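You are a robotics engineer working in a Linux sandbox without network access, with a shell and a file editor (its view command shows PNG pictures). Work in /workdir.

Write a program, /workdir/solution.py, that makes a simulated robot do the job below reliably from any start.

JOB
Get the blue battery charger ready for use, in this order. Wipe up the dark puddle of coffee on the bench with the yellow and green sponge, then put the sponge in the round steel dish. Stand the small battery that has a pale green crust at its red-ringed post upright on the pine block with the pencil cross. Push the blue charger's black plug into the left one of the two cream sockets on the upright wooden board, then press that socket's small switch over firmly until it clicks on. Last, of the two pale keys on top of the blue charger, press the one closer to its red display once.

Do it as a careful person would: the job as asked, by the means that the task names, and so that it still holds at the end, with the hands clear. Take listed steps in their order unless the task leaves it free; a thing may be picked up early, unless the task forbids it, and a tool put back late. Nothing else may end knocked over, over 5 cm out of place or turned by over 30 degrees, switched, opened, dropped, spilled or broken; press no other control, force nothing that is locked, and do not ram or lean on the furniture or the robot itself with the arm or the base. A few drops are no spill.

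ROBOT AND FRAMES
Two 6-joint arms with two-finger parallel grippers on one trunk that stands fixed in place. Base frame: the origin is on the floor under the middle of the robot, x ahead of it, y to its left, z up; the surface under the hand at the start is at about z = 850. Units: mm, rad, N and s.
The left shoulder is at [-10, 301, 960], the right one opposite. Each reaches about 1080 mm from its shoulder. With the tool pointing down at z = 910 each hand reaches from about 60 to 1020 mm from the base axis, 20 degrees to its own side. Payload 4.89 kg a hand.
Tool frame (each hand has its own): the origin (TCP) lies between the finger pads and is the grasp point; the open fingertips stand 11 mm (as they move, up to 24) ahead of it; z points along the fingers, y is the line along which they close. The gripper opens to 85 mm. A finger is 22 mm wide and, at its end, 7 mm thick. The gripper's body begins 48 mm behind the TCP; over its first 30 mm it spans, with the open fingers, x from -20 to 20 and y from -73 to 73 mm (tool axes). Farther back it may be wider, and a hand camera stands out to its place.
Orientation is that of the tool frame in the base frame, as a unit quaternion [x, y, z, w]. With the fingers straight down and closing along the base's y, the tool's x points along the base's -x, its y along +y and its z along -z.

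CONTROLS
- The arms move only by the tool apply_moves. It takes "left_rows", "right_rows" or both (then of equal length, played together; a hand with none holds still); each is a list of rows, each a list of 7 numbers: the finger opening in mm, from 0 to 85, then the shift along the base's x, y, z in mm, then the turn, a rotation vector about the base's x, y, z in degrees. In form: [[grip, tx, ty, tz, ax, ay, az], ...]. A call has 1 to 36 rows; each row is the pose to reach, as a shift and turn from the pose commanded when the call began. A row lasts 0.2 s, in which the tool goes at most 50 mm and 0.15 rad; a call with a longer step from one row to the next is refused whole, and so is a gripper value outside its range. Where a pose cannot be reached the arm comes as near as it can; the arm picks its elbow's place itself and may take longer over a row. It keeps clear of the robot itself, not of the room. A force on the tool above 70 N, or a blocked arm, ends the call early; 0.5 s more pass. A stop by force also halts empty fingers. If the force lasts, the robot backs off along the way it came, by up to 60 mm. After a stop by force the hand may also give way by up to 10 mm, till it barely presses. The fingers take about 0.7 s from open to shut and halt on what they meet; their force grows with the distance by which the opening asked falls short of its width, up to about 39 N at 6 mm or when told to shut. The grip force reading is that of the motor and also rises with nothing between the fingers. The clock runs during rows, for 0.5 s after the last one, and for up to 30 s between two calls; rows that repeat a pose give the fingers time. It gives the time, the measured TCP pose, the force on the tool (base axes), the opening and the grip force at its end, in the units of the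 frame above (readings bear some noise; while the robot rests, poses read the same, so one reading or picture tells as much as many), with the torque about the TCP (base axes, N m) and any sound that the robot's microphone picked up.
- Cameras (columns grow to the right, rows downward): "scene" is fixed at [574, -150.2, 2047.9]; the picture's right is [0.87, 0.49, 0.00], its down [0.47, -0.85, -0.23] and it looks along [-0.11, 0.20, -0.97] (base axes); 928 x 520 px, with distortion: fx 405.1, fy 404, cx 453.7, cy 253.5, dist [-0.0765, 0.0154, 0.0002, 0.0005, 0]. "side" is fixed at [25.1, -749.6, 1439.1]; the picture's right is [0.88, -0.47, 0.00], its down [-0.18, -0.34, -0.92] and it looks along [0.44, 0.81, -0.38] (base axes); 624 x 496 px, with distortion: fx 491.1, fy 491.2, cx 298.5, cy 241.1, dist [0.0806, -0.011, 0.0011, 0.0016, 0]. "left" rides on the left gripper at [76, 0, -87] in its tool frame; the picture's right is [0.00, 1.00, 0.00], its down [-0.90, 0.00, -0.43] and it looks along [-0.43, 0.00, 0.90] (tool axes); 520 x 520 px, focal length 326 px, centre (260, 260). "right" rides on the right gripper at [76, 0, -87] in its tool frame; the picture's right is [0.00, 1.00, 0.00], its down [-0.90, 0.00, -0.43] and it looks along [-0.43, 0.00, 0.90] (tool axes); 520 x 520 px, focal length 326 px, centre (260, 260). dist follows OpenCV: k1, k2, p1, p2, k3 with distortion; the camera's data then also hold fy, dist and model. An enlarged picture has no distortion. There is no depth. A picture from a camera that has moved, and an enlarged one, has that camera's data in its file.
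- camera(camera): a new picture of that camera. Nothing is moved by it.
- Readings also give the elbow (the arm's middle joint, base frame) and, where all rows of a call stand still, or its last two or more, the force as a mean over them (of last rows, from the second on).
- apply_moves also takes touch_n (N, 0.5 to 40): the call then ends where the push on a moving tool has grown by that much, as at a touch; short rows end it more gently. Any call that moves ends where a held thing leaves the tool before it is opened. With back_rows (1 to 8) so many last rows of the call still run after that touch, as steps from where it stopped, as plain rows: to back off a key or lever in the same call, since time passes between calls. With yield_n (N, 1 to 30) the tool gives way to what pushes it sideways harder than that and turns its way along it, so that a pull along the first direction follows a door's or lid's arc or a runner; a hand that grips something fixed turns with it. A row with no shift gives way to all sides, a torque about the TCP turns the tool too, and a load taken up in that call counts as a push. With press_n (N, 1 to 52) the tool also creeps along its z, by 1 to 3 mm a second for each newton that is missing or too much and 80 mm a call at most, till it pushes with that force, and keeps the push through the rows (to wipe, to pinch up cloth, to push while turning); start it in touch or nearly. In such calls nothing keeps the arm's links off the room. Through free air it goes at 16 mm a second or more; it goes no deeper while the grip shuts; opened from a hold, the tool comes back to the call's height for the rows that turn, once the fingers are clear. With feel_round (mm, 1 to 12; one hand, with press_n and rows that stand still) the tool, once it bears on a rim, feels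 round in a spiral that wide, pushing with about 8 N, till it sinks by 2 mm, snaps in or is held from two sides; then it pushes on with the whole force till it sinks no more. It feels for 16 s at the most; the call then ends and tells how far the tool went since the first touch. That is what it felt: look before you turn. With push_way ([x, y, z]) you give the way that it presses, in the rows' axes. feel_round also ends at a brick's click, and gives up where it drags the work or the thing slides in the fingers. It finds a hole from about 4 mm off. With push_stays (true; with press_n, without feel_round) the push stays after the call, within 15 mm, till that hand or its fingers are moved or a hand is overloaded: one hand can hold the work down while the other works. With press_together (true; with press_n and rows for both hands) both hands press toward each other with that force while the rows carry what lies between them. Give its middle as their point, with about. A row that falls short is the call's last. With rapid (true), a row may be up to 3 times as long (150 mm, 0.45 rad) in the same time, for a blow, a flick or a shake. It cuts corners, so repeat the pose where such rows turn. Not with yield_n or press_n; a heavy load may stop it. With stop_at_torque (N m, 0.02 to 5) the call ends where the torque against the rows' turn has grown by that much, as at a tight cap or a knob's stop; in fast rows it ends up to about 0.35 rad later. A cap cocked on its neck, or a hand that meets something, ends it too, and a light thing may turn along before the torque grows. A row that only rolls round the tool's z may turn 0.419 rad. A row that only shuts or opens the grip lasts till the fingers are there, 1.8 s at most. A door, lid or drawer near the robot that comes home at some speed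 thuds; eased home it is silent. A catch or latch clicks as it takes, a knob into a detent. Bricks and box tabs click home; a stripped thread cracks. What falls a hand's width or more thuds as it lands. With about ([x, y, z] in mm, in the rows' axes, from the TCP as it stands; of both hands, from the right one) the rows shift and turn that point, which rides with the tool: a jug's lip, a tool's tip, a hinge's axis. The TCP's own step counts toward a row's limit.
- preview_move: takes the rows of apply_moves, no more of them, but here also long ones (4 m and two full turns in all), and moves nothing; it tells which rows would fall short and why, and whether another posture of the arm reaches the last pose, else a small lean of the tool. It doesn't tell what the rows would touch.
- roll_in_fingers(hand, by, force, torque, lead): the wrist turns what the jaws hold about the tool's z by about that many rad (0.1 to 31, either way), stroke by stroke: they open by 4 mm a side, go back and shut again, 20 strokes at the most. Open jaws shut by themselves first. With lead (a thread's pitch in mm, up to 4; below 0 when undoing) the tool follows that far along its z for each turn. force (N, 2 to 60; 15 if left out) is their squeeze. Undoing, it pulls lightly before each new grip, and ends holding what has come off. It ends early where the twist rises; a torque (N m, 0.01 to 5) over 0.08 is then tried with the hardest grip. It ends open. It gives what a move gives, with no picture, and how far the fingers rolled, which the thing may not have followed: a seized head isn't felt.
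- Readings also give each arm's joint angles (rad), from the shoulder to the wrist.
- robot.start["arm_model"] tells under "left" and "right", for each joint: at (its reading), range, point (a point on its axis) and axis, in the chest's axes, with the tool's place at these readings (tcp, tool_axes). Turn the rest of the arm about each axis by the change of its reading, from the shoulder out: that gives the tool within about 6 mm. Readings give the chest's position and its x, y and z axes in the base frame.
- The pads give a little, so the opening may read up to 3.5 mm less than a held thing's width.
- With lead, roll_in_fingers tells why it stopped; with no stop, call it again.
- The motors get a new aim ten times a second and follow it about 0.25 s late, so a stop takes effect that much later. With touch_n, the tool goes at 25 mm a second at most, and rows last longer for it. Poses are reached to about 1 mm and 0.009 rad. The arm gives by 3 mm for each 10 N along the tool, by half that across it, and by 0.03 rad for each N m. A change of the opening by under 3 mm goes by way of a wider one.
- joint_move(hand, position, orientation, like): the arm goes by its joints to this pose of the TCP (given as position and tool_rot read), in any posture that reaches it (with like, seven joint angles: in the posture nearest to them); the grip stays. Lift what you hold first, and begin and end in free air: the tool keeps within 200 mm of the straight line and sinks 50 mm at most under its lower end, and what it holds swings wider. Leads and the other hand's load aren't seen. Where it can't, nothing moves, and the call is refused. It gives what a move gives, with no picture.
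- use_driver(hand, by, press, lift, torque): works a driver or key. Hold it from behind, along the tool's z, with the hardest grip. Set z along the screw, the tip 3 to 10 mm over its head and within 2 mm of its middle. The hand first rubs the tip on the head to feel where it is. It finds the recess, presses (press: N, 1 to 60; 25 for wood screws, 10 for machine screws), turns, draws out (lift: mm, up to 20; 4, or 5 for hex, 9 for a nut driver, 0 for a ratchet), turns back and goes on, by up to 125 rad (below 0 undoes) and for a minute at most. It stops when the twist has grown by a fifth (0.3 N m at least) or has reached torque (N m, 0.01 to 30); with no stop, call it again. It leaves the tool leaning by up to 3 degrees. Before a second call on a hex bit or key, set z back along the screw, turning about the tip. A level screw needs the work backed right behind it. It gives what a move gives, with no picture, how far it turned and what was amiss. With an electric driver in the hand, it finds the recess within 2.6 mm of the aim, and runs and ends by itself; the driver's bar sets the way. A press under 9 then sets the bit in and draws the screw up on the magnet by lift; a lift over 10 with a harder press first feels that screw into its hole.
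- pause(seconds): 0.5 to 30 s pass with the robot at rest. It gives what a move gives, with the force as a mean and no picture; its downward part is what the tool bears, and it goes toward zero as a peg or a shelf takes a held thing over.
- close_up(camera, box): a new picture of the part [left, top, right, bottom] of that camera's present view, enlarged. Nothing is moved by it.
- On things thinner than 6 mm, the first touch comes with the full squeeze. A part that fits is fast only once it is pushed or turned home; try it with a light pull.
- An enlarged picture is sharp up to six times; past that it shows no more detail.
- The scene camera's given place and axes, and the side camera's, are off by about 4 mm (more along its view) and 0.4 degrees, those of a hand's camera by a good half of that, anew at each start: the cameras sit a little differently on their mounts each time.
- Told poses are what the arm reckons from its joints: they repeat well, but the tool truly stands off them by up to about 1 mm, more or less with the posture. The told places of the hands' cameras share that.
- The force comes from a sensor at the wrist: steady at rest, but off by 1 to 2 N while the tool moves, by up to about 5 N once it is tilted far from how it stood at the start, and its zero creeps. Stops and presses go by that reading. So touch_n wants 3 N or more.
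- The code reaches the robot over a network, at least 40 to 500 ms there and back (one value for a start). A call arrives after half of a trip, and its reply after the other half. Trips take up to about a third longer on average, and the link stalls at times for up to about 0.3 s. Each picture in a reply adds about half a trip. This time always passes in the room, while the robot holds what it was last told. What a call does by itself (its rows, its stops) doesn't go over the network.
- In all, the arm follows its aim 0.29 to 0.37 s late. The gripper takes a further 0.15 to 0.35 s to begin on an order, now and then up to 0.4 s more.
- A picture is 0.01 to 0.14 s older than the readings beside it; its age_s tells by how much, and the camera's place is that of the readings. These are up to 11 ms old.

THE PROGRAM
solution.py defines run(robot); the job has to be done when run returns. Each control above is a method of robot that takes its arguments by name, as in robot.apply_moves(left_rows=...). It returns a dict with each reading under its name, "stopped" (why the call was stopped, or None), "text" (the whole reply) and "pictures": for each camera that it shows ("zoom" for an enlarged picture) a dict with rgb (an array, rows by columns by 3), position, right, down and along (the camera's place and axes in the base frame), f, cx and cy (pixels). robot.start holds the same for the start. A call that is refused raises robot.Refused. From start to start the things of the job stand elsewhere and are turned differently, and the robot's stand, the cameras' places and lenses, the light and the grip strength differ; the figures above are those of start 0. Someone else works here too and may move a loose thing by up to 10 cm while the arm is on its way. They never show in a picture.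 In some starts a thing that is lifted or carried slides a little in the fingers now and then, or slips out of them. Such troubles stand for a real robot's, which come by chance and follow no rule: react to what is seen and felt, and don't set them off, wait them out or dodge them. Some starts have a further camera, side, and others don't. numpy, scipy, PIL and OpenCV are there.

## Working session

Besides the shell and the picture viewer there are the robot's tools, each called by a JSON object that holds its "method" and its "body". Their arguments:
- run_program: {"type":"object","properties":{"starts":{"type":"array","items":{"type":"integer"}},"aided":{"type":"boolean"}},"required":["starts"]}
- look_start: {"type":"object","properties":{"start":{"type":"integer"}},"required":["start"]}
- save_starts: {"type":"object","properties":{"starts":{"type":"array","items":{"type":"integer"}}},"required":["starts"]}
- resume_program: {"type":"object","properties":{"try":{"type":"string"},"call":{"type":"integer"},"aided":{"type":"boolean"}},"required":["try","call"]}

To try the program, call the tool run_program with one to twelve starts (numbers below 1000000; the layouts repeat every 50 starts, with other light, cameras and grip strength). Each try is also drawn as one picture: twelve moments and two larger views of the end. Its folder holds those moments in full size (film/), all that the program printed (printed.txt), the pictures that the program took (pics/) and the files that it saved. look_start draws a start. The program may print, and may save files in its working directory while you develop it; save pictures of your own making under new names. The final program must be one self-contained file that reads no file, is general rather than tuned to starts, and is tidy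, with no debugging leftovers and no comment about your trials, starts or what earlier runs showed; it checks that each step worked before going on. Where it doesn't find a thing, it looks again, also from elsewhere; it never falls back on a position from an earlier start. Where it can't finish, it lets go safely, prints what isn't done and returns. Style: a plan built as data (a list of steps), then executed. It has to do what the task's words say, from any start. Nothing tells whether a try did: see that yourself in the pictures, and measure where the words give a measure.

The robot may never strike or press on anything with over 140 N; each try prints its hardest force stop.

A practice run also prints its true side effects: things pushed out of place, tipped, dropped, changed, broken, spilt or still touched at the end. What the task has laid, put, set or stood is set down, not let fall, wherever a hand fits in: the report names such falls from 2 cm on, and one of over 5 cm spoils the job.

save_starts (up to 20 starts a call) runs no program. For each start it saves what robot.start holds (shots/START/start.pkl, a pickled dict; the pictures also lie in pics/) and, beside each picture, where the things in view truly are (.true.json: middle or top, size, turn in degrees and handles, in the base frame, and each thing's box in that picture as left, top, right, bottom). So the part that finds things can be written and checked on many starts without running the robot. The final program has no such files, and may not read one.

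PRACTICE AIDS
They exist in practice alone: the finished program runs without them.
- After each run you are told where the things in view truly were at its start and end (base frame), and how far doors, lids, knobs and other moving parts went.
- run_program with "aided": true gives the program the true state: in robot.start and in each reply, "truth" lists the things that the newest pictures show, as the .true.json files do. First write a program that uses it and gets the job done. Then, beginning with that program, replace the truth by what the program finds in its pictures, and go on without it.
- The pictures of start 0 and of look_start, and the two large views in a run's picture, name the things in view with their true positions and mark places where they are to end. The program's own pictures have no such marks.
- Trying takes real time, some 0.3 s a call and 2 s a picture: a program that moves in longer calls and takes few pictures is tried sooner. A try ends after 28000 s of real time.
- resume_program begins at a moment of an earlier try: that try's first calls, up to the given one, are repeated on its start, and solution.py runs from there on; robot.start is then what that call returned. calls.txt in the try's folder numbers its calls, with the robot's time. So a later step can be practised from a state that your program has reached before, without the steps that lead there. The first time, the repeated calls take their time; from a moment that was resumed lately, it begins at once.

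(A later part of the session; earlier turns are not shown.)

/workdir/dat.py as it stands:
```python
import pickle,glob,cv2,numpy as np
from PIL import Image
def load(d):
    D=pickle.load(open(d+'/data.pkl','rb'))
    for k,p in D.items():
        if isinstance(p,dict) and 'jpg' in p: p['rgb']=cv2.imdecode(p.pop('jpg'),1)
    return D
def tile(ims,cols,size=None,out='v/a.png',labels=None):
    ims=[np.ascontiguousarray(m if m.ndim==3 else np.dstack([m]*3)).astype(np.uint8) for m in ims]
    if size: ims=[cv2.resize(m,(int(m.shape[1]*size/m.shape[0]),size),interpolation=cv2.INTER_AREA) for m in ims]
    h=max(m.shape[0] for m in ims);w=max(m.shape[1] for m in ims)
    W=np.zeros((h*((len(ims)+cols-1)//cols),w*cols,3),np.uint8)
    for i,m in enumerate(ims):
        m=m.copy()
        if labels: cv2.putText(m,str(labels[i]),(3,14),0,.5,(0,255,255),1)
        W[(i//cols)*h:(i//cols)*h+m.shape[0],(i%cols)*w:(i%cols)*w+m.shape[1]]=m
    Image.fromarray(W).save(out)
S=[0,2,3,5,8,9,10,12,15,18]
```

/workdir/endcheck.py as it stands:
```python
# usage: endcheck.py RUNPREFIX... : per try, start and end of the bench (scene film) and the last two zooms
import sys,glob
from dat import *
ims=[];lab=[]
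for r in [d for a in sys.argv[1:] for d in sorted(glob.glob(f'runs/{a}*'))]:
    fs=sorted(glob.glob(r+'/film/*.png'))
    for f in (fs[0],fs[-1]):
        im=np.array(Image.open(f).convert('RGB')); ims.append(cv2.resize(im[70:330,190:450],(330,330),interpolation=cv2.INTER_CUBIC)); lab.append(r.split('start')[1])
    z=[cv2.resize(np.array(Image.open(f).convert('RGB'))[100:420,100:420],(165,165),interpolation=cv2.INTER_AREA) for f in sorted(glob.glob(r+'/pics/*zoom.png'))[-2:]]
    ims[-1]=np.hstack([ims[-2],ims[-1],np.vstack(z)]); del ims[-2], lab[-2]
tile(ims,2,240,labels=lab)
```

View /workdir/v/a.png

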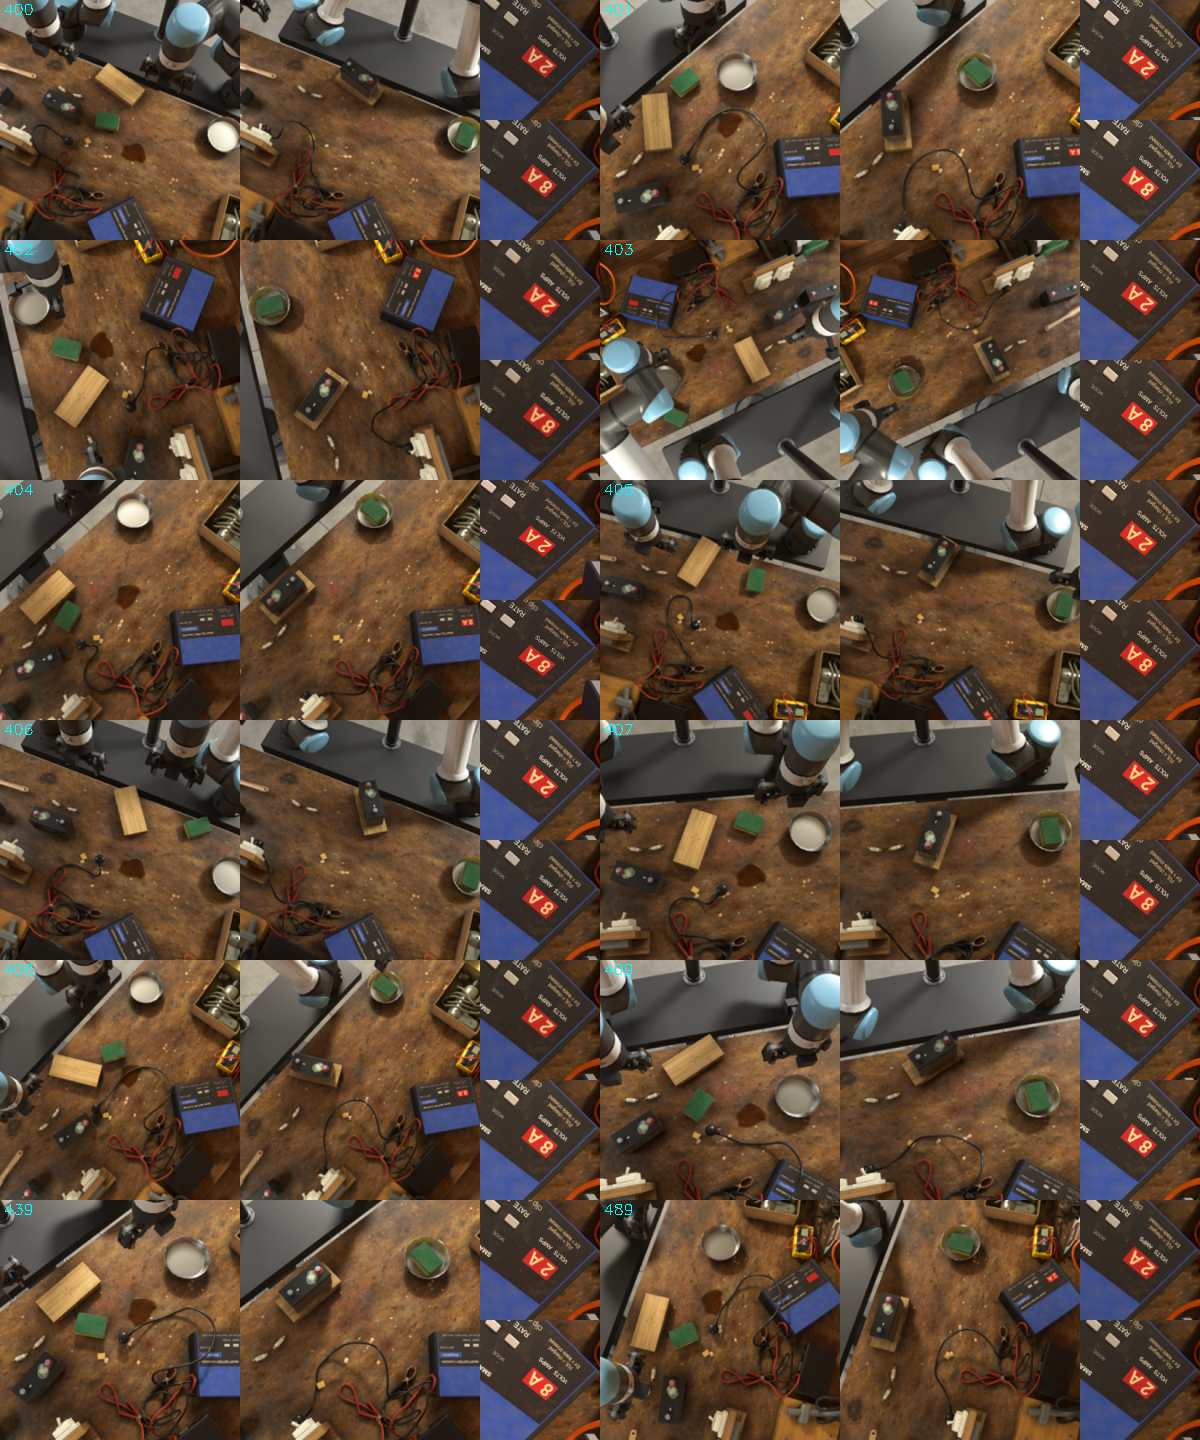

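{"method": "run_program", "body": {"starts": [410,411,412,413,414,415,416,417,418,419,420,421]}}

```text
start 410: the program ran to its end; ended at 396 s after 166 calls; force stops 0; side effects: none; picture: runs/032_start410/film.png
truly, at the start (base frame, mm): sponge middle [415.0, -68.0, 866.0]; steel parts dish middle [379.0, 413.0, 871.0], turned -84.0 degrees; gate battery middle [509.0, -325.0, 897.0], turned 126.0 degrees; marked pine block middle [278.0, -61.0, 867.0], turned -94.0 degrees; blue charger plug middle [536.0, -48.0, 873.0], turned -17.0 degrees; inner bench outlet middle [648.0, -300.0, 1003.0], turned -90.0 degrees; inner bench outlet switch middle [625.0, -295.0, 1033.0], turned to 0.0 degrees (shut 0.0, open 48.0); rate key middle [781.0, 224.0, 940.0], slid to -0.0 (shut 0.0, open 2.0); outer bench outlet switch middle [625.0, -395.0, 1033.0], turned to 0.0 degrees (shut 0.0, open 48.0)
truly, at the end (base frame, mm): sponge middle [384.0, 415.0, 880.0]; steel parts dish middle [379.0, 413.0, 871.0], turned -84.0 degrees; gate battery middle [279.0, -59.0, 932.0], turned 86.0 degrees; marked pine block middle [278.0, -61.0, 867.0], turned -94.0 degrees; blue charger plug middle [626.0, -300.0, 979.0], turned -90.0 degrees; inner bench outlet middle [648.0, -300.0, 1003.0], turned -90.0 degrees; inner bench outlet switch middle [625.0, -305.0, 1033.0], turned to 48.0 degrees (shut 0.0, open 48.0); rate key middle [781.0, 224.0, 940.0], slid to -0.0 (shut 0.0, open 2.0); spray bottle trigger middle [275.0, -723.0, 1075.0], turned to -0.0 degrees (shut 0.0, open 20.0); outer bench outlet switch middle [625.0, -395.0, 1033.0], turned to 0.0 degrees (shut 0.0, open 48.0); alarm battery middle [510.0, -550.0, 897.0], turned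 -98.0 degrees; wire brush middle [400.0, -550.0, 870.0], turned -85.0 degrees; cartridge fuse middle [384.0, -295.0, 857.0], turned -105.0 degrees
truly, parts that move: inner bench outlet switch turns from 0 (shut) to 48 (open) degrees: 0 at the start, 0 to 48 on the way, 48 at the end; rate key slides from 0 (shut) to 2 (open) mm: -0 at the start, -0 to -0 on the way, -0 at the end; outer bench outlet switch turns from 0 (shut) to 48 (open) degrees: 0 at the start, 0 to 0 on the way, 0 at the end; spray bottle trigger turns from 0 (shut) to 20 (open) degrees: -0 at the start, -0 to -0 on the way, -0 at the end; start key slides from 0 (shut) to 2 (open) mm: -0 at the start, -0 to -0 on the way, -0 at the end; blue charger black clamp lever turns from 0 (shut) to 28 (open) degrees: -0 at the start, -0 to -0 on the way, -0 at the end; blue charger red clamp lever turns from 0 (shut) to 28 (open) degrees: -0 at the start, -0 to -0 on the way, -0 at the end; drill trigger slides from 0 (shut) to 7 (open) mm: -0 at the start, -0 to -0 on the way, -0 at the end
The job is done.

start 411: the program ran to its end; ended at 341 s after 155 calls; force stops 0; side effects: none; picture: runs/032_start411/film.png
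truly, at the start (base frame, mm): sponge middle [349.0, 224.0, 866.0]; steel parts dish middle [348.0, 439.0, 871.0], turned 144.0 degrees; gate battery middle [501.0, -275.0, 897.0], turned 92.0 degrees; marked pine block middle [444.0, 4.0, 867.0], turned -174.0 degrees; blue charger plug middle [574.0, -104.0, 871.0], turned -139.0 degrees; inner bench outlet middle [698.0, -250.0, 1003.0], turned -90.0 degrees; inner bench outlet switch middle [675.0, -245.0, 1033.0], turned to 0.0 degrees (shut 0.0, open 48.0); rate key middle [831.0, 274.0, 940.0], slid to -0.0 (shut 0.0, open 2.0); cartridge fuse middle [434.0, -170.0, 857.0], turned -80.0 degrees; cartridge fuse middle [434.0, -245.0, 857.0], turned -105.0 degrees; outer bench outlet switch middle [675.0, -345.0, 1033.0], turned to 0.0 degrees (shut 0.0, open 48.0)
truly, at the end (base frame, mm): sponge middle [355.0, 439.0, 880.0]; steel parts dish middle [348.0, 439.0, 871.0], turned 144.0 degrees; gate battery middle [449.0, 4.0, 932.0], turned 7.0 degrees; marked pine block middle [444.0, 4.0, 867.0], turned -174.0 degrees; blue charger plug middle [676.0, -250.0, 979.0], turned -90.0 degrees; inner bench outlet middle [698.0, -250.0, 1003.0], turned -90.0 degrees; inner bench outlet switch middle [675.0, -255.0, 1033.0], turned to 48.0 degrees (shut 0.0, open 48.0); rate key middle [831.0, 274.0, 940.0], slid to -0.0 (shut 0.0, open 2.0); outer bench outlet switch middle [675.0, -345.0, 1033.0], turned to 0.0 degrees (shut 0.0, open 48.0); wire brush middle [450.0, -500.0, 870.0], turned -85.0 degrees; alarm battery middle [560.0, -500.0, 897.0], turned -98.0 degrees; degreaser spray middle [325.0, -710.0, 985.0], turned -90.0 degrees; cartridge fuse middle [434.0, -245.0, 857.0], turned -105.0 degrees
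truly, parts that move: inner bench outlet switch turns from 0 (shut) to 48 (open) degrees: 0 at the start, 0 to 48 on the way, 48 at the end; rate key slides from 0 (shut) to 2 (open) mm: -0 at the start, -0 to -0 on the way, -0 at the end; outer bench outlet switch turns from 0 (shut) to 48 (open) degrees: 0 at the start, 0 to 0 on the way, 0 at the end; start key slides from 0 (shut) to 2 (open) mm: -0 at the start, -0 to -0 on the way, -0 at the end; blue charger black clamp lever turns from 0 (shut) to 28 (open) degrees: -0 at the start, -0 to -0 on the way, -0 at the end; blue charger red clamp lever turns from 0 (shut) to 28 (open) degrees: -0 at the start, -0 to -0 on the way, -0 at the end; drill chuck turns from 0 (shut) to 360 (open) degrees: 0 at the start, 0 to 0 on the way, 0 at the end; spray bottle trigger turns from 0 (shut) to 20 (open) degrees: -0 at the start, -0 to -0 on the way, -0 at the end
The job is done.

start 412: the program ran to its end; ended at 455 s after 196 calls; force stops 0; side effects: none; picture: runs/032_start412/film.png
truly, at the start (base frame, mm): sponge middle [317.0, 116.0, 866.0]; steel parts dish middle [530.0, 293.0, 871.0], turned 49.0 degrees; gate battery middle [506.0, -255.0, 897.0], turned 90.0 degrees; marked pine block middle [390.0, -21.0, 867.0], turned 177.0 degrees; blue charger plug middle [559.0, -10.0, 875.0], turned -91.0 degrees; inner bench outlet middle [698.0, -300.0, 1003.0], turned -90.0 degrees; inner bench outlet switch middle [675.0, -295.0, 1033.0], turned to 0.0 degrees (shut 0.0, open 48.0); rate key middle [831.0, 224.0, 940.0], slid to -0.0 (shut 0.0, open 2.0)
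truly, at the end (base frame, mm): sponge middle [536.0, 291.0, 880.0]; steel parts dish middle [530.0, 293.0, 871.0], turned 49.0 degrees; gate battery middle [388.0, -20.0, 932.0], turned 177.0 degrees; marked pine block middle [390.0, -21.0, 867.0], turned 177.0 degrees; blue charger plug middle [675.0, -300.0, 979.0], turned -91.0 degrees; inner bench outlet middle [698.0, -300.0, 1003.0], turned -90.0 degrees; inner bench outlet switch middle [675.0, -305.0, 1033.0], turned to 48.0 degrees (shut 0.0, open 48.0); rate key middle [831.0, 224.0, 940.0], slid to -0.0 (shut 0.0, open 2.0); spray bottle trigger middle [325.0, -723.0, 1075.0], turned to -0.0 degrees (shut 0.0, open 20.0); outer bench outlet switch middle [675.0, -395.0, 1033.0], turned to 0.0 degrees (shut 0.0, open 48.0); cartridge fuse middle [434.0, -295.0, 857.0], turned -105.0 degrees; wire brush middle [450.0, -550.0, 870.0], turned -85.0 degrees; alarm battery middle [560.0, -550.0, 897.0], turned -98.0 degrees
truly, parts that move: inner bench outlet switch turns from 0 (shut) to 48 (open) degrees: 0 at the start, 0 to 48 on the way, 48 at the end; rate key slides from 0 (shut) to 2 (open) mm: -0 at the start, -0 to -0 on the way, -0 at the end; outer bench outlet switch turns from 0 (shut) to 48 (open) degrees: 0 at the start, 0 to 0 on the way, 0 at the end; start key slides from 0 (shut) to 2 (open) mm: -0 at the start, -0 to -0 on the way, -0 at the end; blue charger black clamp lever turns from 0 (shut) to 28 (open) degrees: -0 at the start, -0 to -0 on the way, -0 at the end; blue charger red clamp lever turns from 0 (shut) to 28 (open) degrees: -0 at the start, -0 to -0 on the way, -0 at the end; drill trigger slides from 0 (shut) to 7 (open) mm: -0 at the start, -0 to -0 on the way, -0 at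 the end; multimeter dial turns from 0 (shut) to 180 (open) degrees: 0 at the start, 0 to 0 on the way, 0 at the end
Trying to stand the battery on the block: the battery does not hang well in the fingers.
The job is done.

start 413: the program ran to its end; ended at 383 s after 177 calls; force stops 0; side effects: none; picture: runs/032_start413/film.png
truly, at the start (base frame, mm): sponge middle [349.0, 92.0, 866.0]; steel parts dish middle [382.0, 508.0, 871.0], turned -66.0 degrees; gate battery middle [472.0, -233.0, 897.0], turned -78.0 degrees; marked pine block middle [288.0, -69.0, 867.0], turned 83.0 degrees; blue charger plug middle [571.0, 17.0, 871.0], turned -157.0 degrees; inner bench outlet middle [648.0, -250.0, 1003.0], turned -90.0 degrees; inner bench outlet switch middle [625.0, -245.0, 1033.0], turned to 0.0 degrees (shut 0.0, open 48.0); rate key middle [781.0, 274.0, 940.0], slid to -0.0 (shut 0.0, open 2.0); outer bench outlet switch middle [625.0, -345.0, 1033.0], turned to 0.0 degrees (shut 0.0, open 48.0); cartridge fuse middle [384.0, -170.0, 857.0], turned -80.0 degrees; cartridge fuse middle [384.0, -245.0, 857.0], turned -105.0 degrees; start key middle [764.0, 253.0, 940.0], slid to -0.0 (shut 0.0, open 2.0); wood chip middle [543.0, -45.0, 852.0], turned -120.0 degrees
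truly, at the end (base frame, mm): sponge middle [385.0, 506.0, 880.0]; steel parts dish middle [382.0, 508.0, 871.0], turned -66.0 degrees; gate battery middle [289.0, -68.0, 932.0], turned -97.0 degrees; marked pine block middle [288.0, -69.0, 867.0], turned 83.0 degrees; blue charger plug middle [626.0, -250.0, 979.0], turned -90.0 degrees; inner bench outlet middle [648.0, -250.0, 1003.0], turned -90.0 degrees; inner bench outlet switch middle [625.0, -255.0, 1033.0], turned to 48.0 degrees (shut 0.0, open 48.0); rate key middle [781.0, 274.0, 940.0], slid to -0.0 (shut 0.0, open 2.0); spray bottle trigger middle [275.0, -673.0, 1075.0], turned to -0.0 degrees (shut 0.0, open 20.0); outer bench outlet switch middle [625.0, -345.0, 1033.0], turned to 0.0 degrees (shut 0.0, open 48.0); wire brush middle [400.0, -500.0, 870.0], turned -85.0 degrees; alarm battery middle [510.0, -500.0, 897.0], turned -98.0 degrees; degreaser spray middle [275.0, -710.0, 985.0], turned -90.0 degrees; cartridge fuse middle [384.0, -245.0, 857.0], turned -105.0 degrees
truly, parts that move: inner bench outlet switch turns from 0 (shut) to 48 (open) degrees: 0 at the start, 0 to 48 on the way, 48 at the end; rate key slides from 0 (shut) to 2 (open) mm: -0 at the start, -0 to -0 on the way, -0 at the end; outer bench outlet switch turns from 0 (shut) to 48 (open) degrees: 0 at the start, 0 to 0 on the way, 0 at the end; start key slides from 0 (shut) to 2 (open) mm: -0 at the start, -0 to -0 on the way, -0 at the end; blue charger black clamp lever turns from 0 (shut) to 28 (open) degrees: -0 at the start, -0 to -0 on the way, -0 at the end; blue charger red clamp lever turns from 0 (shut) to 28 (open) degrees: -0 at the start, -0 to -0 on the way, -0 at the end; drill trigger slides from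 0 (shut) to 7 (open) mm: -0 at the start, -0 to -0 on the way, -0 at the end; drill chuck turns from 0 (shut) to 360 (open) degrees: 0 at the start, 0 to 0 on the way, 0 at the end
Trying to push the plug into the left socket: the left hand missed the plug.
The job is done.

start 414: the program ran to its end; ended at 347 s after 158 calls; force stops 0; side effects: none; picture: runs/032_start414/film.png
truly, at the start (base frame, mm): sponge middle [336.0, 171.0, 866.0]; steel parts dish middle [366.0, 494.0, 871.0], turned -25.0 degrees; gate battery middle [474.0, -269.0, 897.0], turned -103.0 degrees; marked pine block middle [274.0, -55.0, 867.0], turned -101.0 degrees; blue charger plug middle [478.0, 13.0, 871.0], turned -150.0 degrees; inner bench outlet middle [648.0, -250.0, 1003.0], turned -90.0 degrees; inner bench outlet switch middle [625.0, -245.0, 1033.0], turned to 0.0 degrees (shut 0.0, open 48.0); rate key middle [781.0, 274.0, 940.0], slid to -0.0 (shut 0.0, open 2.0); outer bench outlet switch middle [625.0, -345.0, 1033.0], turned to 0.0 degrees (shut 0.0, open 48.0); cartridge fuse middle [384.0, -170.0, 857.0], turned -80.0 degrees
truly, at the end (base frame, mm): sponge middle [368.0, 494.0, 880.0]; steel parts dish middle [366.0, 494.0, 871.0], turned -25.0 degrees; gate battery middle [275.0, -58.0, 932.0], turned -101.0 degrees; marked pine block middle [274.0, -55.0, 867.0], turned -101.0 degrees; blue charger plug middle [626.0, -250.0, 979.0], turned -90.0 degrees; inner bench outlet middle [648.0, -250.0, 1003.0], turned -90.0 degrees; inner bench outlet switch middle [625.0, -255.0, 1033.0], turned to 48.0 degrees (shut 0.0, open 48.0); rate key middle [781.0, 274.0, 940.0], slid to -0.0 (shut 0.0, open 2.0); outer bench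 outlet switch middle [625.0, -345.0, 1033.0], turned to 0.0 degrees (shut 0.0, open 48.0); wire brush middle [400.0, -500.0, 870.0], turned -85.0 degrees; alarm battery middle [510.0, -500.0, 897.0], turned -98.0 degrees; degreaser spray middle [275.0, -710.0, 985.0], turned -90.0 degrees; cartridge fuse middle [384.0, -245.0, 857.0], turned -105.0 degrees
truly, parts that move: inner bench outlet switch turns from 0 (shut) to 48 (open) degrees: 0 at the start, 0 to 48 on the way, 48 at the end; rate key slides from 0 (shut) to 2 (open) mm: -0 at the start, -0 to -0 on the way, -0 at the end; outer bench outlet switch turns from 0 (shut) to 48 (open) degrees: 0 at the start, 0 to 0 on the way, 0 at the end; start key slides from 0 (shut) to 2 (open) mm: -0 at the start, -0 to -0 on the way, -0 at the end; blue charger black clamp lever turns from 0 (shut) to 28 (open) degrees: -0 at the start, -0 to -0 on the way, -0 at the end; blue charger red clamp lever turns from 0 (shut) to 28 (open) degrees: -0 at the start, -0 to -0 on the way, -0 at the end; drill chuck turns from 0 (shut) to 360 (open) degrees: 0 at the start, 0 to 0 on the way, 0 at the end; drill trigger slides from 0 (shut) to 7 (open) mm: -0 at the start, -0 to -0 on the way, -0 at the end
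Trying to stand the battery on the block: the fingers met something on their way round the battery.
The job is done.

start 415: the program ran to its end; ended at 537 s after 241 calls; force stops 0; side effects: none; picture: runs/032_start415/film.png
truly, at the start (base frame, mm): sponge middle [327.0, 192.0, 866.0]; steel parts dish middle [363.0, 520.0, 871.0], turned -176.0 degrees; gate battery middle [456.0, -201.0, 897.0], turned -88.0 degrees; marked pine block middle [324.0, 53.0, 867.0], turned 167.0 degrees; blue charger plug middle [531.0, 24.0, 870.0], turned -130.0 degrees; inner bench outlet middle [648.0, -200.0, 1003.0], turned -90.0 degrees; inner bench outlet switch middle [625.0, -195.0, 1033.0], turned to 0.0 degrees (shut 0.0, open 48.0); rate key middle [781.0, 324.0, 940.0], slid to -0.0 (shut 0.0, open 2.0); outer bench outlet switch middle [625.0, -295.0, 1033.0], turned to 0.0 degrees (shut 0.0, open 48.0); cartridge fuse middle [384.0, -195.0, 857.0], turned -105.0 degrees; cartridge fuse middle [384.0, -120.0, 857.0], turned -80.0 degrees; wood chip middle [547.0, -2.0, 852.0], turned -135.0 degrees
truly, at the end (base frame, mm): sponge middle [366.0, 516.0, 880.0]; steel parts dish middle [363.0, 520.0, 871.0], turned -176.0 degrees; gate battery middle [329.0, 53.0, 932.0], turned -13.0 degrees; marked pine block middle [324.0, 53.0, 867.0], turned 167.0 degrees; blue charger plug middle [625.0, -200.0, 979.0], turned -90.0 degrees; inner bench outlet middle [648.0, -200.0, 1003.0], turned -90.0 degrees; inner bench outlet switch middle [625.0, -205.0, 1033.0], turned to 48.0 degrees (shut 0.0, open 48.0); rate key middle [781.0, 324.0, 940.0], slid to -0.0 (shut 0.0, open 2.0); spray bottle trigger middle [275.0, -623.0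, 1075.0], turned to -0.0 degrees (shut 0.0, open 20.0); outer bench outlet switch middle [625.0, -295.0, 1033.0], turned to 0.0 degrees (shut 0.0, open 48.0); wire brush middle [400.0, -450.0, 870.0], turned -85.0 degrees; alarm battery middle [510.0, -450.0, 897.0], turned -98.0 degrees; degreaser spray middle [275.0, -660.0, 985.0], turned -90.0 degrees
truly, parts that move: inner bench outlet switch turns from 0 (shut) to 48 (open) degrees: 0 at the start, 0 to 48 on the way, 48 at the end; rate key slides from 0 (shut) to 2 (open) mm: -0 at the start, -0 to -0 on the way, -0 at the end; outer bench outlet switch turns from 0 (shut) to 48 (open) degrees: 0 at the start, 0 to 0 on the way, 0 at the end; spray bottle trigger turns from 0 (shut) to 20 (open) degrees: -0 at the start, -0 to -0 on the way, -0 at the end; start key slides from 0 (shut) to 2 (open) mm: -0 at the start, -0 to -0 on the way, -0 at the end; blue charger black clamp lever turns from 0 (shut) to 28 (open) degrees: -0 at the start, -0 to -0 on the way, -0 at the end; blue charger red clamp lever turns from 0 (shut) to 28 (open) degrees: -0 at the start, -0 to -0 on the way, -0 at the end; drill trigger slides from 0 (shut) to 7 (open) mm: -0 at the start, -0 to -0 on the way, -0 at the end
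Trying to stand the battery on the block: the fingers met something on their way round the battery.
Trying to push the plug into the left socket: the plug has turned too far in the fingers.
The job is done.

start 416: the program ran to its end; ended at 295 s after 143 calls; force stops 0; side effects: none; picture: runs/032_start416/film.png
truly, at the start (base frame, mm): sponge middle [261.0, 244.0, 866.0]; steel parts dish middle [325.0, 397.0, 871.0], turned -89.0 degrees; gate battery middle [473.0, -171.0, 897.0], turned -113.0 degrees; marked pine block middle [317.0, 39.0, 867.0], turned 0.0 degrees; blue charger plug middle [483.0, 51.0, 871.0], turned 161.0 degrees; inner bench outlet middle [648.0, -200.0, 1003.0], turned -90.0 degrees; inner bench outlet switch middle [625.0, -195.0, 1033.0], turned to 0.0 degrees (shut 0.0, open 48.0); rate key middle [781.0, 324.0, 940.0], slid to -0.0 (shut 0.0, open 2.0); outer bench outlet switch middle [625.0, -295.0, 1033.0], turned to 0.0 degrees (shut 0.0, open 48.0); cartridge fuse middle [384.0, -120.0, 857.0], turned -80.0 degrees; cartridge fuse middle [384.0, -195.0, 857.0], turned -105.0 degrees; wood chip middle [543.0, 5.0, 852.0], turned -120.0 degrees
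truly, at the end (base frame, mm): sponge middle [328.0, 397.0, 880.0]; steel parts dish middle [325.0, 397.0, 871.0], turned -89.0 degrees; gate battery middle [314.0, 40.0, 932.0], turned 180.0 degrees; marked pine block middle [317.0, 39.0, 867.0], turned 0.0 degrees; blue charger plug middle [626.0, -200.0, 979.0], turned -90.0 degrees; inner bench outlet middle [648.0, -200.0, 1003.0], turned -90.0 degrees; inner bench outlet switch middle [625.0, -205.0, 1033.0], turned to 48.0 degrees (shut 0.0, open 48.0); rate key middle [781.0, 324.0, 940.0], slid to -0.0 (shut 0.0, open 2.0); spray bottle trigger middle [275.0, -623.0, 1075.0], turned to -0.0 degrees (shut 0.0, open 20.0); outer bench outlet switch middle [625.0, -295.0, 1033.0], turned to 0.0 degrees (shut 0.0, open 48.0); wire brush middle [400.0, -450.0, 870.0], turned -85.0 degrees; alarm battery middle [510.0, -450.0, 897.0], turned -98.0 degrees; degreaser spray middle [275.0, -660.0, 985.0], turned -90.0 degrees
truly, parts that move: inner bench outlet switch turns from 0 (shut) to 48 (open) degrees: 0 at the start, 0 to 48 on the way, 48 at the end; rate key slides from 0 (shut) to 2 (open) mm: -0 at the start, -0 to -0 on the way, -0 at the end; outer bench outlet switch turns from 0 (shut) to 48 (open) degrees: 0 at the start, 0 to 0 on the way, 0 at the end; spray bottle trigger turns from 0 (shut) to 20 (open) degrees: -0 at the start, -0 to -0 on the way, -0 at the end; start key slides from 0 (shut) to 2 (open) mm: -0 at the start, -0 to -0 on the way, -0 at the end; blue charger black clamp lever turns from 0 (shut) to 28 (open) degrees: -0 at the start, -0 to -0 on the way, -0 at the end; blue charger red clamp lever turns from 0 (shut) to 28 (open) degrees: -0 at the start, -0 to -0 on the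 way, -0 at the end; drill trigger slides from 0 (shut) to 7 (open) mm: -0 at the start, -0 to -0 on the way, -0 at the end
The job is done.

start 417: the program ran to its end; ended at 351 s after 155 calls; force stops 0; side effects: none; picture: runs/032_start417/film.png
truly, at the start (base frame, mm): sponge middle [350.0, 181.0, 866.0]; steel parts dish middle [445.0, 340.0, 871.0], turned -177.0 degrees; gate battery middle [495.0, -303.0, 897.0], turned -166.0 degrees; marked pine block middle [394.0, -55.0, 867.0], turned 172.0 degrees; blue charger plug middle [550.0, -109.0, 871.0], turned -131.0 degrees; inner bench outlet middle [648.0, -250.0, 1003.0], turned -90.0 degrees; inner bench outlet switch middle [625.0, -245.0, 1033.0], turned to 0.0 degrees (shut 0.0, open 48.0); rate key middle [781.0, 274.0, 940.0], slid to -0.0 (shut 0.0, open 2.0); outer bench outlet switch middle [625.0, -345.0, 1033.0], turned to 0.0 degrees (shut 0.0, open 48.0); cartridge fuse middle [384.0, -245.0, 857.0], turned -105.0 degrees; cartridge fuse middle [384.0, -170.0, 857.0], turned -80.0 degrees; alarm battery middle [510.0, -500.0, 897.0], turned -98.0 degrees
truly, at the end (base frame, mm): sponge middle [449.0, 338.0, 880.0]; steel parts dish middle [445.0, 340.0, 871.0], turned -177.0 degrees; gate battery middle [392.0, -55.0, 932.0], turned 172.0 degrees; marked pine block middle [394.0, -55.0, 867.0], turned 172.0 degrees; blue charger plug middle [626.0, -250.0, 979.0], turned -90.0 degrees; inner bench outlet middle [648.0, -250.0, 1003.0], turned -90.0 degrees; inner bench outlet switch middle [625.0, -255.0, 1033.0], turned to 48.0 degrees (shut 0.0, open 48.0); rate key middle [781.0, 274.0, 940.0], slid to -0.0 (shut 0.0, open 2.0); outer bench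 outlet switch middle [625.0, -345.0, 1033.0], turned to 0.0 degrees (shut 0.0, open 48.0); wire brush middle [400.0, -500.0, 870.0], turned -85.0 degrees; alarm battery middle [510.0, -500.0, 897.0], turned -98.0 degrees; degreaser spray middle [275.0, -710.0, 985.0], turned -90.0 degrees; cartridge fuse middle [384.0, -245.0, 857.0], turned -105.0 degrees
truly, parts that move: inner bench outlet switch turns from 0 (shut) to 48 (open) degrees: 0 at the start, 0 to 48 on the way, 48 at the end; rate key slides from 0 (shut) to 2 (open) mm: -0 at the start, -0 to -0 on the way, -0 at the end; outer bench outlet switch turns from 0 (shut) to 48 (open) degrees: 0 at the start, 0 to 0 on the way, 0 at the end; start key slides from 0 (shut) to 2 (open) mm: -0 at the start, -0 to -0 on the way, -0 at the end; blue charger black clamp lever turns from 0 (shut) to 28 (open) degrees: -0 at the start, -0 to -0 on the way, -0 at the end; blue charger red clamp lever turns from 0 (shut) to 28 (open) degrees: -0 at the start, -0 to -0 on the way, -0 at the end; multimeter dial turns from 0 (shut) to 180 (open) degrees: 0 at the start, 0 to 0 on the way, 0 at the end; drill trigger slides from 0 (shut) to 7 (open) mm: -0 at the start, -0 to -0 on the way, -0 at the end
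The job is done.

start 418: the program ran to its end; ended at 417 s after 170 calls; force stops 0; side effects: none; picture: runs/032_start418/film.png
truly, at the start (base frame, mm): sponge middle [387.0, 257.0, 866.0]; steel parts dish middle [365.0, 530.0, 871.0], turned -85.0 degrees; gate battery middle [493.0, -216.0, 897.0], turned 49.0 degrees; marked pine block middle [368.0, 80.0, 867.0], turned 74.0 degrees; blue charger plug middle [570.0, 78.0, 869.0], turned -51.0 degrees; inner bench outlet middle [648.0, -200.0, 1003.0], turned -90.0 degrees; inner bench outlet switch middle [625.0, -195.0, 1033.0], turned to 0.0 degrees (shut 0.0, open 48.0); rate key middle [781.0, 324.0, 940.0], slid to -0.0 (shut 0.0, open 2.0); outer bench outlet switch middle [625.0, -295.0, 1033.0], turned to 0.0 degrees (shut 0.0, open 48.0); cartridge fuse middle [384.0, -120.0, 857.0], turned -80.0 degrees; cartridge fuse middle [384.0, -195.0, 857.0], turned -105.0 degrees; wood chip middle [543.0, 5.0, 852.0], turned -120.0 degrees
truly, at the end (base frame, mm): sponge middle [368.0, 528.0, 880.0]; steel parts dish middle [365.0, 530.0, 871.0], turned -85.0 degrees; gate battery middle [368.0, 81.0, 932.0], turned 74.0 degrees; marked pine block middle [368.0, 80.0, 867.0], turned 74.0 degrees; blue charger plug middle [626.0, -200.0, 979.0], turned -90.0 degrees; inner bench outlet middle [648.0, -200.0, 1003.0], turned -90.0 degrees; inner bench outlet switch middle [625.0, -205.0, 1033.0], turned to 48.0 degrees (shut 0.0, open 48.0); rate key middle [781.0, 324.0, 940.0], slid to -0.0 (shut 0.0, open 2.0); spray bottle trigger middle [275.0, -623.0, 1075.0], turned to -0.0 degrees (shut 0.0, open 20.0); outer bench outlet switch middle [625.0, -295.0, 1033.0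], turned to 0.0 degrees (shut 0.0, open 48.0); wire brush middle [400.0, -450.0, 870.0], turned -85.0 degrees; alarm battery middle [510.0, -450.0, 897.0], turned -98.0 degrees; degreaser spray middle [275.0, -660.0, 985.0], turned -90.0 degrees
truly, parts that move: inner bench outlet switch turns from 0 (shut) to 48 (open) degrees: 0 at the start, 0 to 48 on the way, 48 at the end; rate key slides from 0 (shut) to 2 (open) mm: -0 at the start, -0 to -0 on the way, -0 at the end; outer bench outlet switch turns from 0 (shut) to 48 (open) degrees: 0 at the start, 0 to 0 on the way, 0 at the end; spray bottle trigger turns from 0 (shut) to 20 (open) degrees: -0 at the start, -0 to -0 on the way, -0 at the end; start key slides from 0 (shut) to 2 (open) mm: -0 at the start, -0 to -0 on the way, -0 at the end; blue charger black clamp lever turns from 0 (shut) to 28 (open) degrees: -0 at the start, -0 to -0 on the way, -0 at the end; blue charger red clamp lever turns from 0 (shut) to 28 (open) degrees: -0 at the start, -0 to -0 on the way, -0 at the end; drill trigger slides from 0 (shut) to 7 (open) mm: -0 at the start, -0 to -0 on the way, -0 at the end
Trying to stand the battery on the block: the fingers met something on their way round the battery.
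The job is done.

start 419: the program ran to its end; ended at 357 s after 155 calls; force stops 0; side effects: none; picture: runs/032_start419/film.png
truly, at the start (base frame, mm): sponge middle [380.0, 238.0, 866.0]; steel parts dish middle [348.0, 577.0, 871.0], turned -110.0 degrees; gate battery middle [495.0, -290.0, 897.0], turned -87.0 degrees; marked pine block middle [276.0, -91.0, 867.0], turned 91.0 degrees; blue charger plug middle [521.0, -104.0, 871.0], turned -67.0 degrees; inner bench outlet middle [648.0, -250.0, 1003.0], turned -90.0 degrees; inner bench outlet switch middle [625.0, -245.0, 1033.0], turned to 0.0 degrees (shut 0.0, open 48.0); rate key middle [781.0, 274.0, 940.0], slid to -0.0 (shut 0.0, open 2.0); outer bench outlet switch middle [625.0, -345.0, 1033.0], turned to 0.0 degrees (shut 0.0, open 48.0)
truly, at the end (base frame, mm): sponge middle [351.0, 575.0, 880.0]; steel parts dish middle [348.0, 577.0, 871.0], turned -110.0 degrees; gate battery middle [276.0, -92.0, 932.0], turned -89.0 degrees; marked pine block middle [276.0, -91.0, 867.0], turned 91.0 degrees; blue charger plug middle [626.0, -250.0, 979.0], turned -90.0 degrees; inner bench outlet middle [648.0, -250.0, 1003.0], turned -90.0 degrees; inner bench outlet switch middle [625.0, -255.0, 1033.0], turned to 48.0 degrees (shut 0.0, open 48.0); rate key middle [781.0, 274.0, 940.0], slid to -0.0 (shut 0.0, open 2.0); spray bottle trigger middle [275.0, -673.0, 1075.0], turned to -0.0 degrees (shut 0.0, open 20.0); outer bench outlet switch middle [625.0, -345.0, 1033.0], turned to 0.0 degrees (shut 0.0, open 48.0); wire brush middle [400.0, -500.0, 870.0], turned -85.0 degrees; alarm battery middle [510.0, -500.0, 897.0], turned -98.0 degrees; degreaser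 spray middle [275.0, -710.0, 985.0], turned -90.0 degrees; cartridge fuse middle [384.0, -245.0, 857.0], turned -105.0 degrees
truly, parts that move: inner bench outlet switch turns from 0 (shut) to 48 (open) degrees: 0 at the start, 0 to 48 on the way, 48 at the end; rate key slides from 0 (shut) to 2 (open) mm: -0 at the start, -0 to -0 on the way, -0 at the end; outer bench outlet switch turns from 0 (shut) to 48 (open) degrees: 0 at the start, 0 to 0 on the way, 0 at the end; start key slides from 0 (shut) to 2 (open) mm: -0 at the start, -0 to -0 on the way, -0 at the end; blue charger black clamp lever turns from 0 (shut) to 28 (open) degrees: -0 at the start, -0 to -0 on the way, -0 at the end; blue charger red clamp lever turns from 0 (shut) to 28 (open) degrees: -0 at the start, -0 to -0 on the way, -0 at the end; drill chuck turns from 0 (shut) to 360 (open) degrees: 0 at the start, 0 to 0 on the way, 0 at the end; drill trigger slides from 0 (shut) to 7 (open) mm: -0 at the start, -0 to -0 on the way, -0 at the end
The job is done.

start 420: the program ran to its end; ended at 527 s after 218 calls; force stops 0; side effects: none; picture: runs/032_start420/film.png
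truly, at the start (base frame, mm): sponge middle [393.0, 155.0, 866.0]; steel parts dish middle [330.0, 564.0, 871.0], turned -37.0 degrees; gate battery middle [502.0, -271.0, 897.0], turned -10.0 degrees; marked pine block middle [455.0, -32.0, 867.0], turned 90.0 degrees; blue charger plug middle [566.0, 5.0, 873.0], turned -134.0 degrees; inner bench outlet middle [648.0, -250.0, 1003.0], turned -90.0 degrees; inner bench outlet switch middle [625.0, -245.0, 1033.0], turned to 0.0 degrees (shut 0.0, open 48.0); rate key middle [781.0, 274.0, 940.0], slid to -0.0 (shut 0.0, open 2.0); start key middle [764.0, 253.0, 940.0], slid to -0.0 (shut 0.0, open 2.0); outer bench outlet switch middle [625.0, -345.0, 1033.0], turned to 0.0 degrees (shut 0.0, open 48.0)
truly, at the end (base frame, mm): sponge middle [334.0, 562.0, 880.0]; steel parts dish middle [330.0, 564.0, 871.0], turned -37.0 degrees; gate battery middle [455.0, -33.0, 932.0], turned -90.0 degrees; marked pine block middle [455.0, -32.0, 867.0], turned 90.0 degrees; blue charger plug middle [626.0, -250.0, 979.0], turned -90.0 degrees; inner bench outlet middle [648.0, -250.0, 1003.0], turned -90.0 degrees; inner bench outlet switch middle [625.0, -255.0, 1033.0], turned to 48.0 degrees (shut 0.0, open 48.0); rate key middle [781.0, 274.0, 940.0], slid to -0.0 (shut 0.0, open 2.0); outer bench outlet switch middle [625.0, -345.0, 1033.0], turned to 0.0 degrees (shut 0.0, open 48.0); wire brush middle [400.0, -500.0, 870.0], turned -85.0 degrees; alarm battery middle [510.0, -500.0, 897.0], turned -98.0 degrees; degreaser spray middle [275.0, -710.0, 985.0], turned -90.0 degrees; cartridge fuse middle [384.0, -245.0, 857.0], turned -105.0 degrees
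truly, parts that move: inner bench outlet switch turns from 0 (shut) to 48 (open) degrees: 0 at the start, 0 to 48 on the way, 48 at the end; rate key slides from 0 (shut) to 2 (open) mm: -0 at the start, -0 to -0 on the way, -0 at the end; start key slides from 0 (shut) to 2 (open) mm: -0 at the start, -0 to -0 on the way, -0 at the end; outer bench outlet switch turns from 0 (shut) to 48 (open) degrees: 0 at the start, 0 to 0 on the way, 0 at the end; blue charger black clamp lever turns from 0 (shut) to 28 (open) degrees: -0 at the start, -0 to -0 on the way, -0 at the end; blue charger red clamp lever turns from 0 (shut) to 28 (open) degrees: -0 at the start, -0 to -0 on the way, -0 at the end; drill chuck turns from 0 (shut) to 360 (open) degrees: 0 at the start, 0 to 0 on the way, 0 at the end; spray bottle trigger turns from 0 (shut) to 20 (open) degrees: -0 at the start, -0 to -0 on the way, -0 at the end
Trying to push the plug into the left socket: the right hand fell short of its aim.
The job is done.

start 421: the program ran to its end; ended at 392 s after 162 calls; force stops 0; side effects: none; picture: runs/032_start421/film.png
truly, at the start (base frame, mm): sponge middle [324.0, 118.0, 866.0]; steel parts dish middle [353.0, 423.0, 871.0], turned -17.0 degrees; gate battery middle [497.0, -296.0, 897.0], turned -145.0 degrees; marked pine block middle [353.0, -31.0, 867.0], turned 13.0 degrees; blue charger plug middle [496.0, -39.0, 871.0], turned 179.0 degrees; inner bench outlet middle [648.0, -300.0, 1003.0], turned -90.0 degrees; inner bench outlet switch middle [625.0, -295.0, 1033.0], turned to 0.0 degrees (shut 0.0, open 48.0); rate key middle [781.0, 224.0, 940.0], slid to -0.0 (shut 0.0, open 2.0); outer bench outlet switch middle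 [625.0, -395.0, 1033.0], turned to 0.0 degrees (shut 0.0, open 48.0); cartridge fuse middle [384.0, -295.0, 857.0], turned -105.0 degrees; cartridge fuse middle [384.0, -220.0, 857.0], turned -80.0 degrees; alarm battery middle [510.0, -550.0, 897.0], turned -98.0 degrees; wood chip middle [543.0, -95.0, 852.0], turned -120.0 degrees
truly, at the end (base frame, mm): sponge middle [352.0, 424.0, 880.0]; steel parts dish middle [353.0, 423.0, 871.0], turned -17.0 degrees; gate battery middle [351.0, -31.0, 932.0], turned -167.0 degrees; marked pine block middle [353.0, -31.0, 867.0], turned 13.0 degrees; blue charger plug middle [626.0, -300.0, 979.0], turned -90.0 degrees; inner bench outlet middle [648.0, -300.0, 1003.0], turned -90.0 degrees; inner bench outlet switch middle [625.0, -305.0, 1033.0], turned to 48.0 degrees (shut 0.0, open 48.0); rate key middle [781.0, 224.0, 940.0], slid to -0.0 (shut 0.0, open 2.0); spray bottle trigger middle [275.0, -723.0, 1075.0], turned to -0.0 degrees (shut 0.0, open 20.0); outer bench outlet switch middle [625.0, -395.0, 1033.0], turned to 0.0 degrees (shut 0.0, open 48.0); alarm battery middle [510.0, -550.0, 897.0], turned -98.0 degrees; wire brush middle [400.0, -550.0, 870.0], turned -85.0 degrees; cartridge fuse middle [384.0, -295.0, 857.0], turned -105.0 degrees
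truly, parts that move: inner bench outlet switch turns from 0 (shut) to 48 (open) degrees: 0 at the start, 0 to 48 on the way, 48 at the end; rate key slides from 0 (shut) to 2 (open) mm: -0 at the start, -0 to -0 on the way, -0 at the end; outer bench outlet switch turns from 0 (shut) to 48 (open) degrees: 0 at the start, 0 to 0 on the way, 0 at the end; start key slides from 0 (shut) to 2 (open) mm: -0 at the start, -0 to -0 on the way, -0 at the end; blue charger black clamp lever turns from 0 (shut) to 28 (open) degrees: -0 at the start, -0 to -0 on the way, -0 at the end; blue charger red clamp lever turns from 0 (shut) to 28 (open) degrees: -0 at the start, -0 to -0 on the way, -0 at the end; drill trigger slides from 0 (shut) to 7 (open) mm: -0 at the start, -0 to -0 on the way, -0 at the end; drill chuck turns from 0 (shut) to 360 (open) degrees: 0 at the start, 0 to 0 on the way, 0 at the end
Trying to push the plug into the left socket: the plug had to be drawn clear first.
The job is done.
```

```bash
cd /workdir; python endcheck.py 032_
```

```text
(no output)
```

View /workdir/v/a.png

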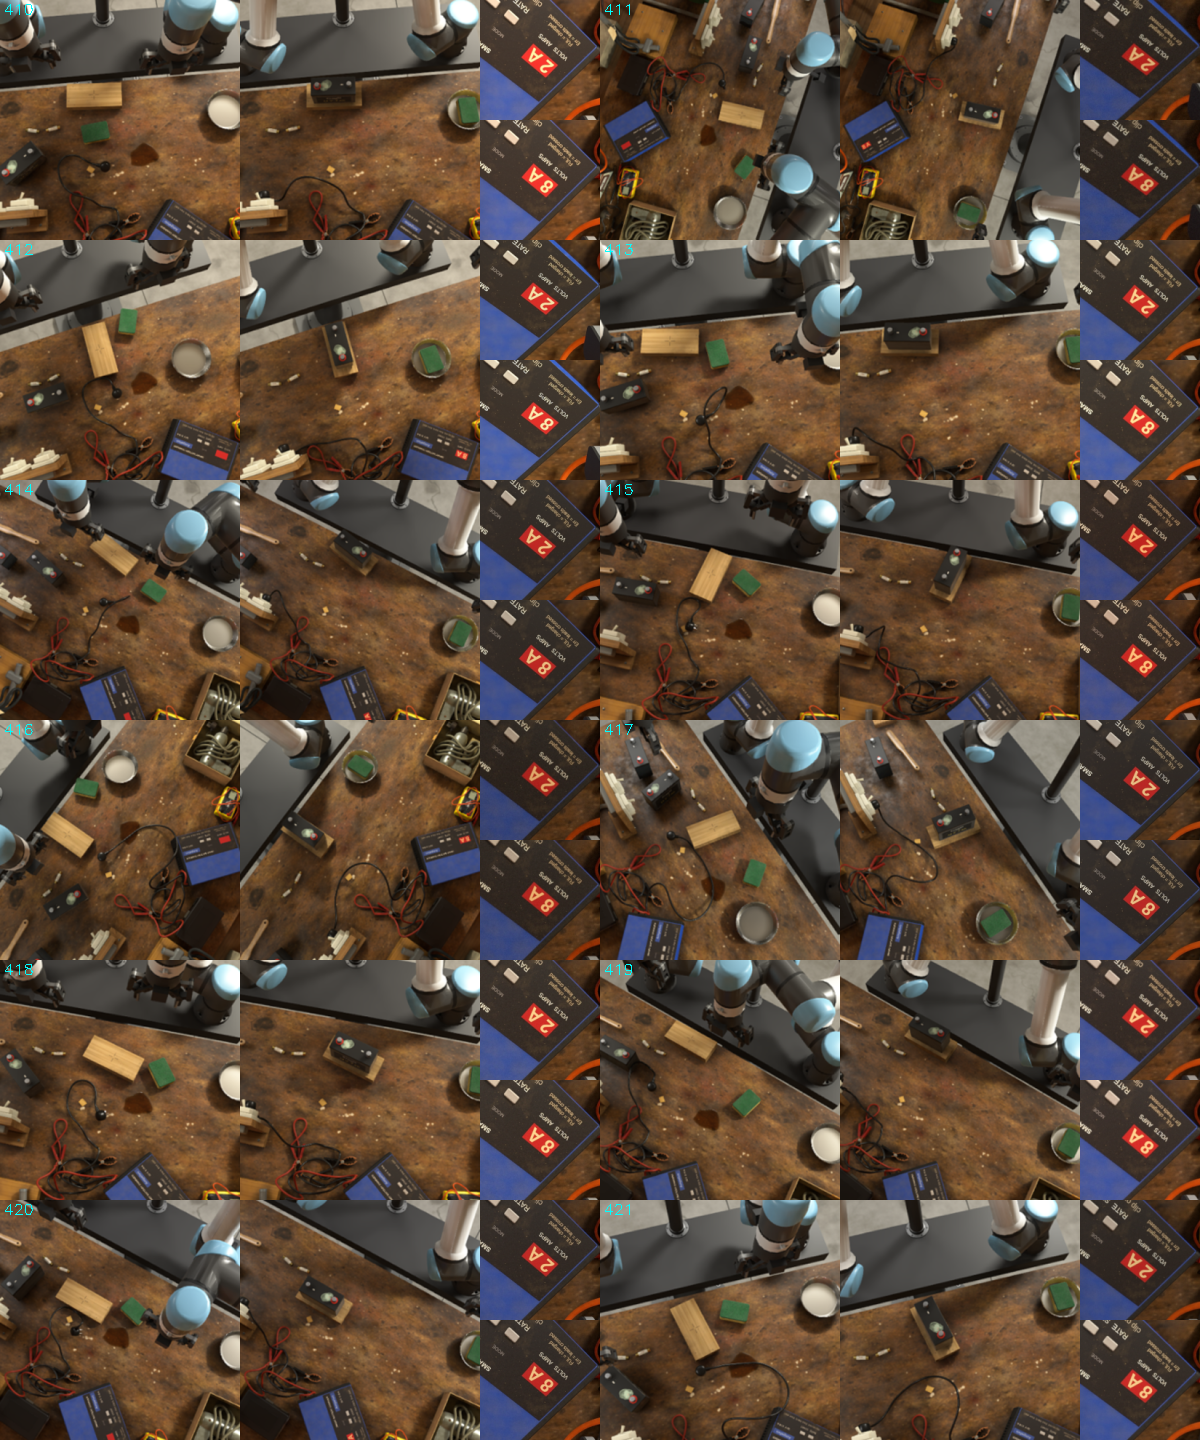

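```bash
cd /workdir; for r in 414 415 418; do ls runs/032_start$r/pics | grep right.png | tr '\n' ' '; echo; done; grep -n "fingers met something" -B28 -A8 src/g_job.py src/h_steps.py | cut -d- -f3- | cut -c1-170 | head -90
```

```text
000_right.png 005_right.png 007_right.png 052_right.png 055_right.png 057_right.png 069_right.png 071_right.png 074_right.png 076_right.png 087_right.png 099_right.png 105_right.png 107_right.png 190_right.png 
000_right.png 005_right.png 007_right.png 051_right.png 054_right.png 056_right.png 068_right.png 071_right.png 073_right.png 076_right.png 086_right.png 100_right.png 105_right.png 108_right.png 178_right.png 281_right.png 
000_right.png 005_right.png 007_right.png 054_right.png 056_right.png 059_right.png 070_right.png 073_right.png 075_right.png 078_right.png 088_right.png 102_right.png 107_right.png 110_right.png 206_right.png 
                        if gap > -50:
                            twist = abs(self.rig.arms[hand].solve(pose)["joints"][5])
                            cost = 0.1 * abs(shift) + 0.12 * abs(pitch) + 0.01 * twist + 0.1 * (OPEN - opening)
                            options.append((min(gap, 7.0) - cost, gap, pose, opening))
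        return max(options, key=lambda option: option[0])[1:] if options else (-999.0, None, OPEN)

    def reach_round(self, hand, name, depth, width, shifts):
        """Brings the open fingers round a box, looking again at the last moment; False if there is no room."""
        self.locate(hand, name)
        for _ in range(4):
            planned = self.known[name]
            gap, grasp, opening = self.best_grasp(hand, name, depth, width, shifts)
            if gap < -1:
                return False
            self.make_way(hand, grasp)
            self.room.travel(hand, grasp.backed(depth + 85))
            found = self.detect(self.look(hand), name, (planned.p, 150))
            if found is None:
                self.locate(hand, name)
                continue
            self.known[name] = found[1]
            distance, angle = apart(found[1], planned)
            if distance < 9 and angle < 9:
                _, grasp, opening = self.best_grasp(hand, name, depth, width, shifts)
                self.rig.set_grip(hand, opening)
                self.rig.move(hand, grasp.backed(depth + 36), mm=25)
                if self.rig.feel(hand, grasp, 7.0, mm=5.0) and np.linalg.norm(self.rig.pose(hand).p - grasp.p) > 7:
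                    self.rig.move(hand, grasp.backed(depth + 85), mm=25)
src/g_job.py:170:                    raise Trouble(f"the fingers met something on their way round the {name}")
                return True
        raise Trouble(f"the {name} does not stay in its place")

    def close_on(self, hand, name, opening, widths, balls):
        """Shuts the fingers and notes the thing as held; its width must be within the widths."""
        width = self.rig.set_grip(hand, opening)
        if not widths[0] < width < widths[1] or self.rig.now[hand + "_finger_force"] < 2.5:
            self.rig.set_grip(hand, max(widths[1] + 12, 30))
```

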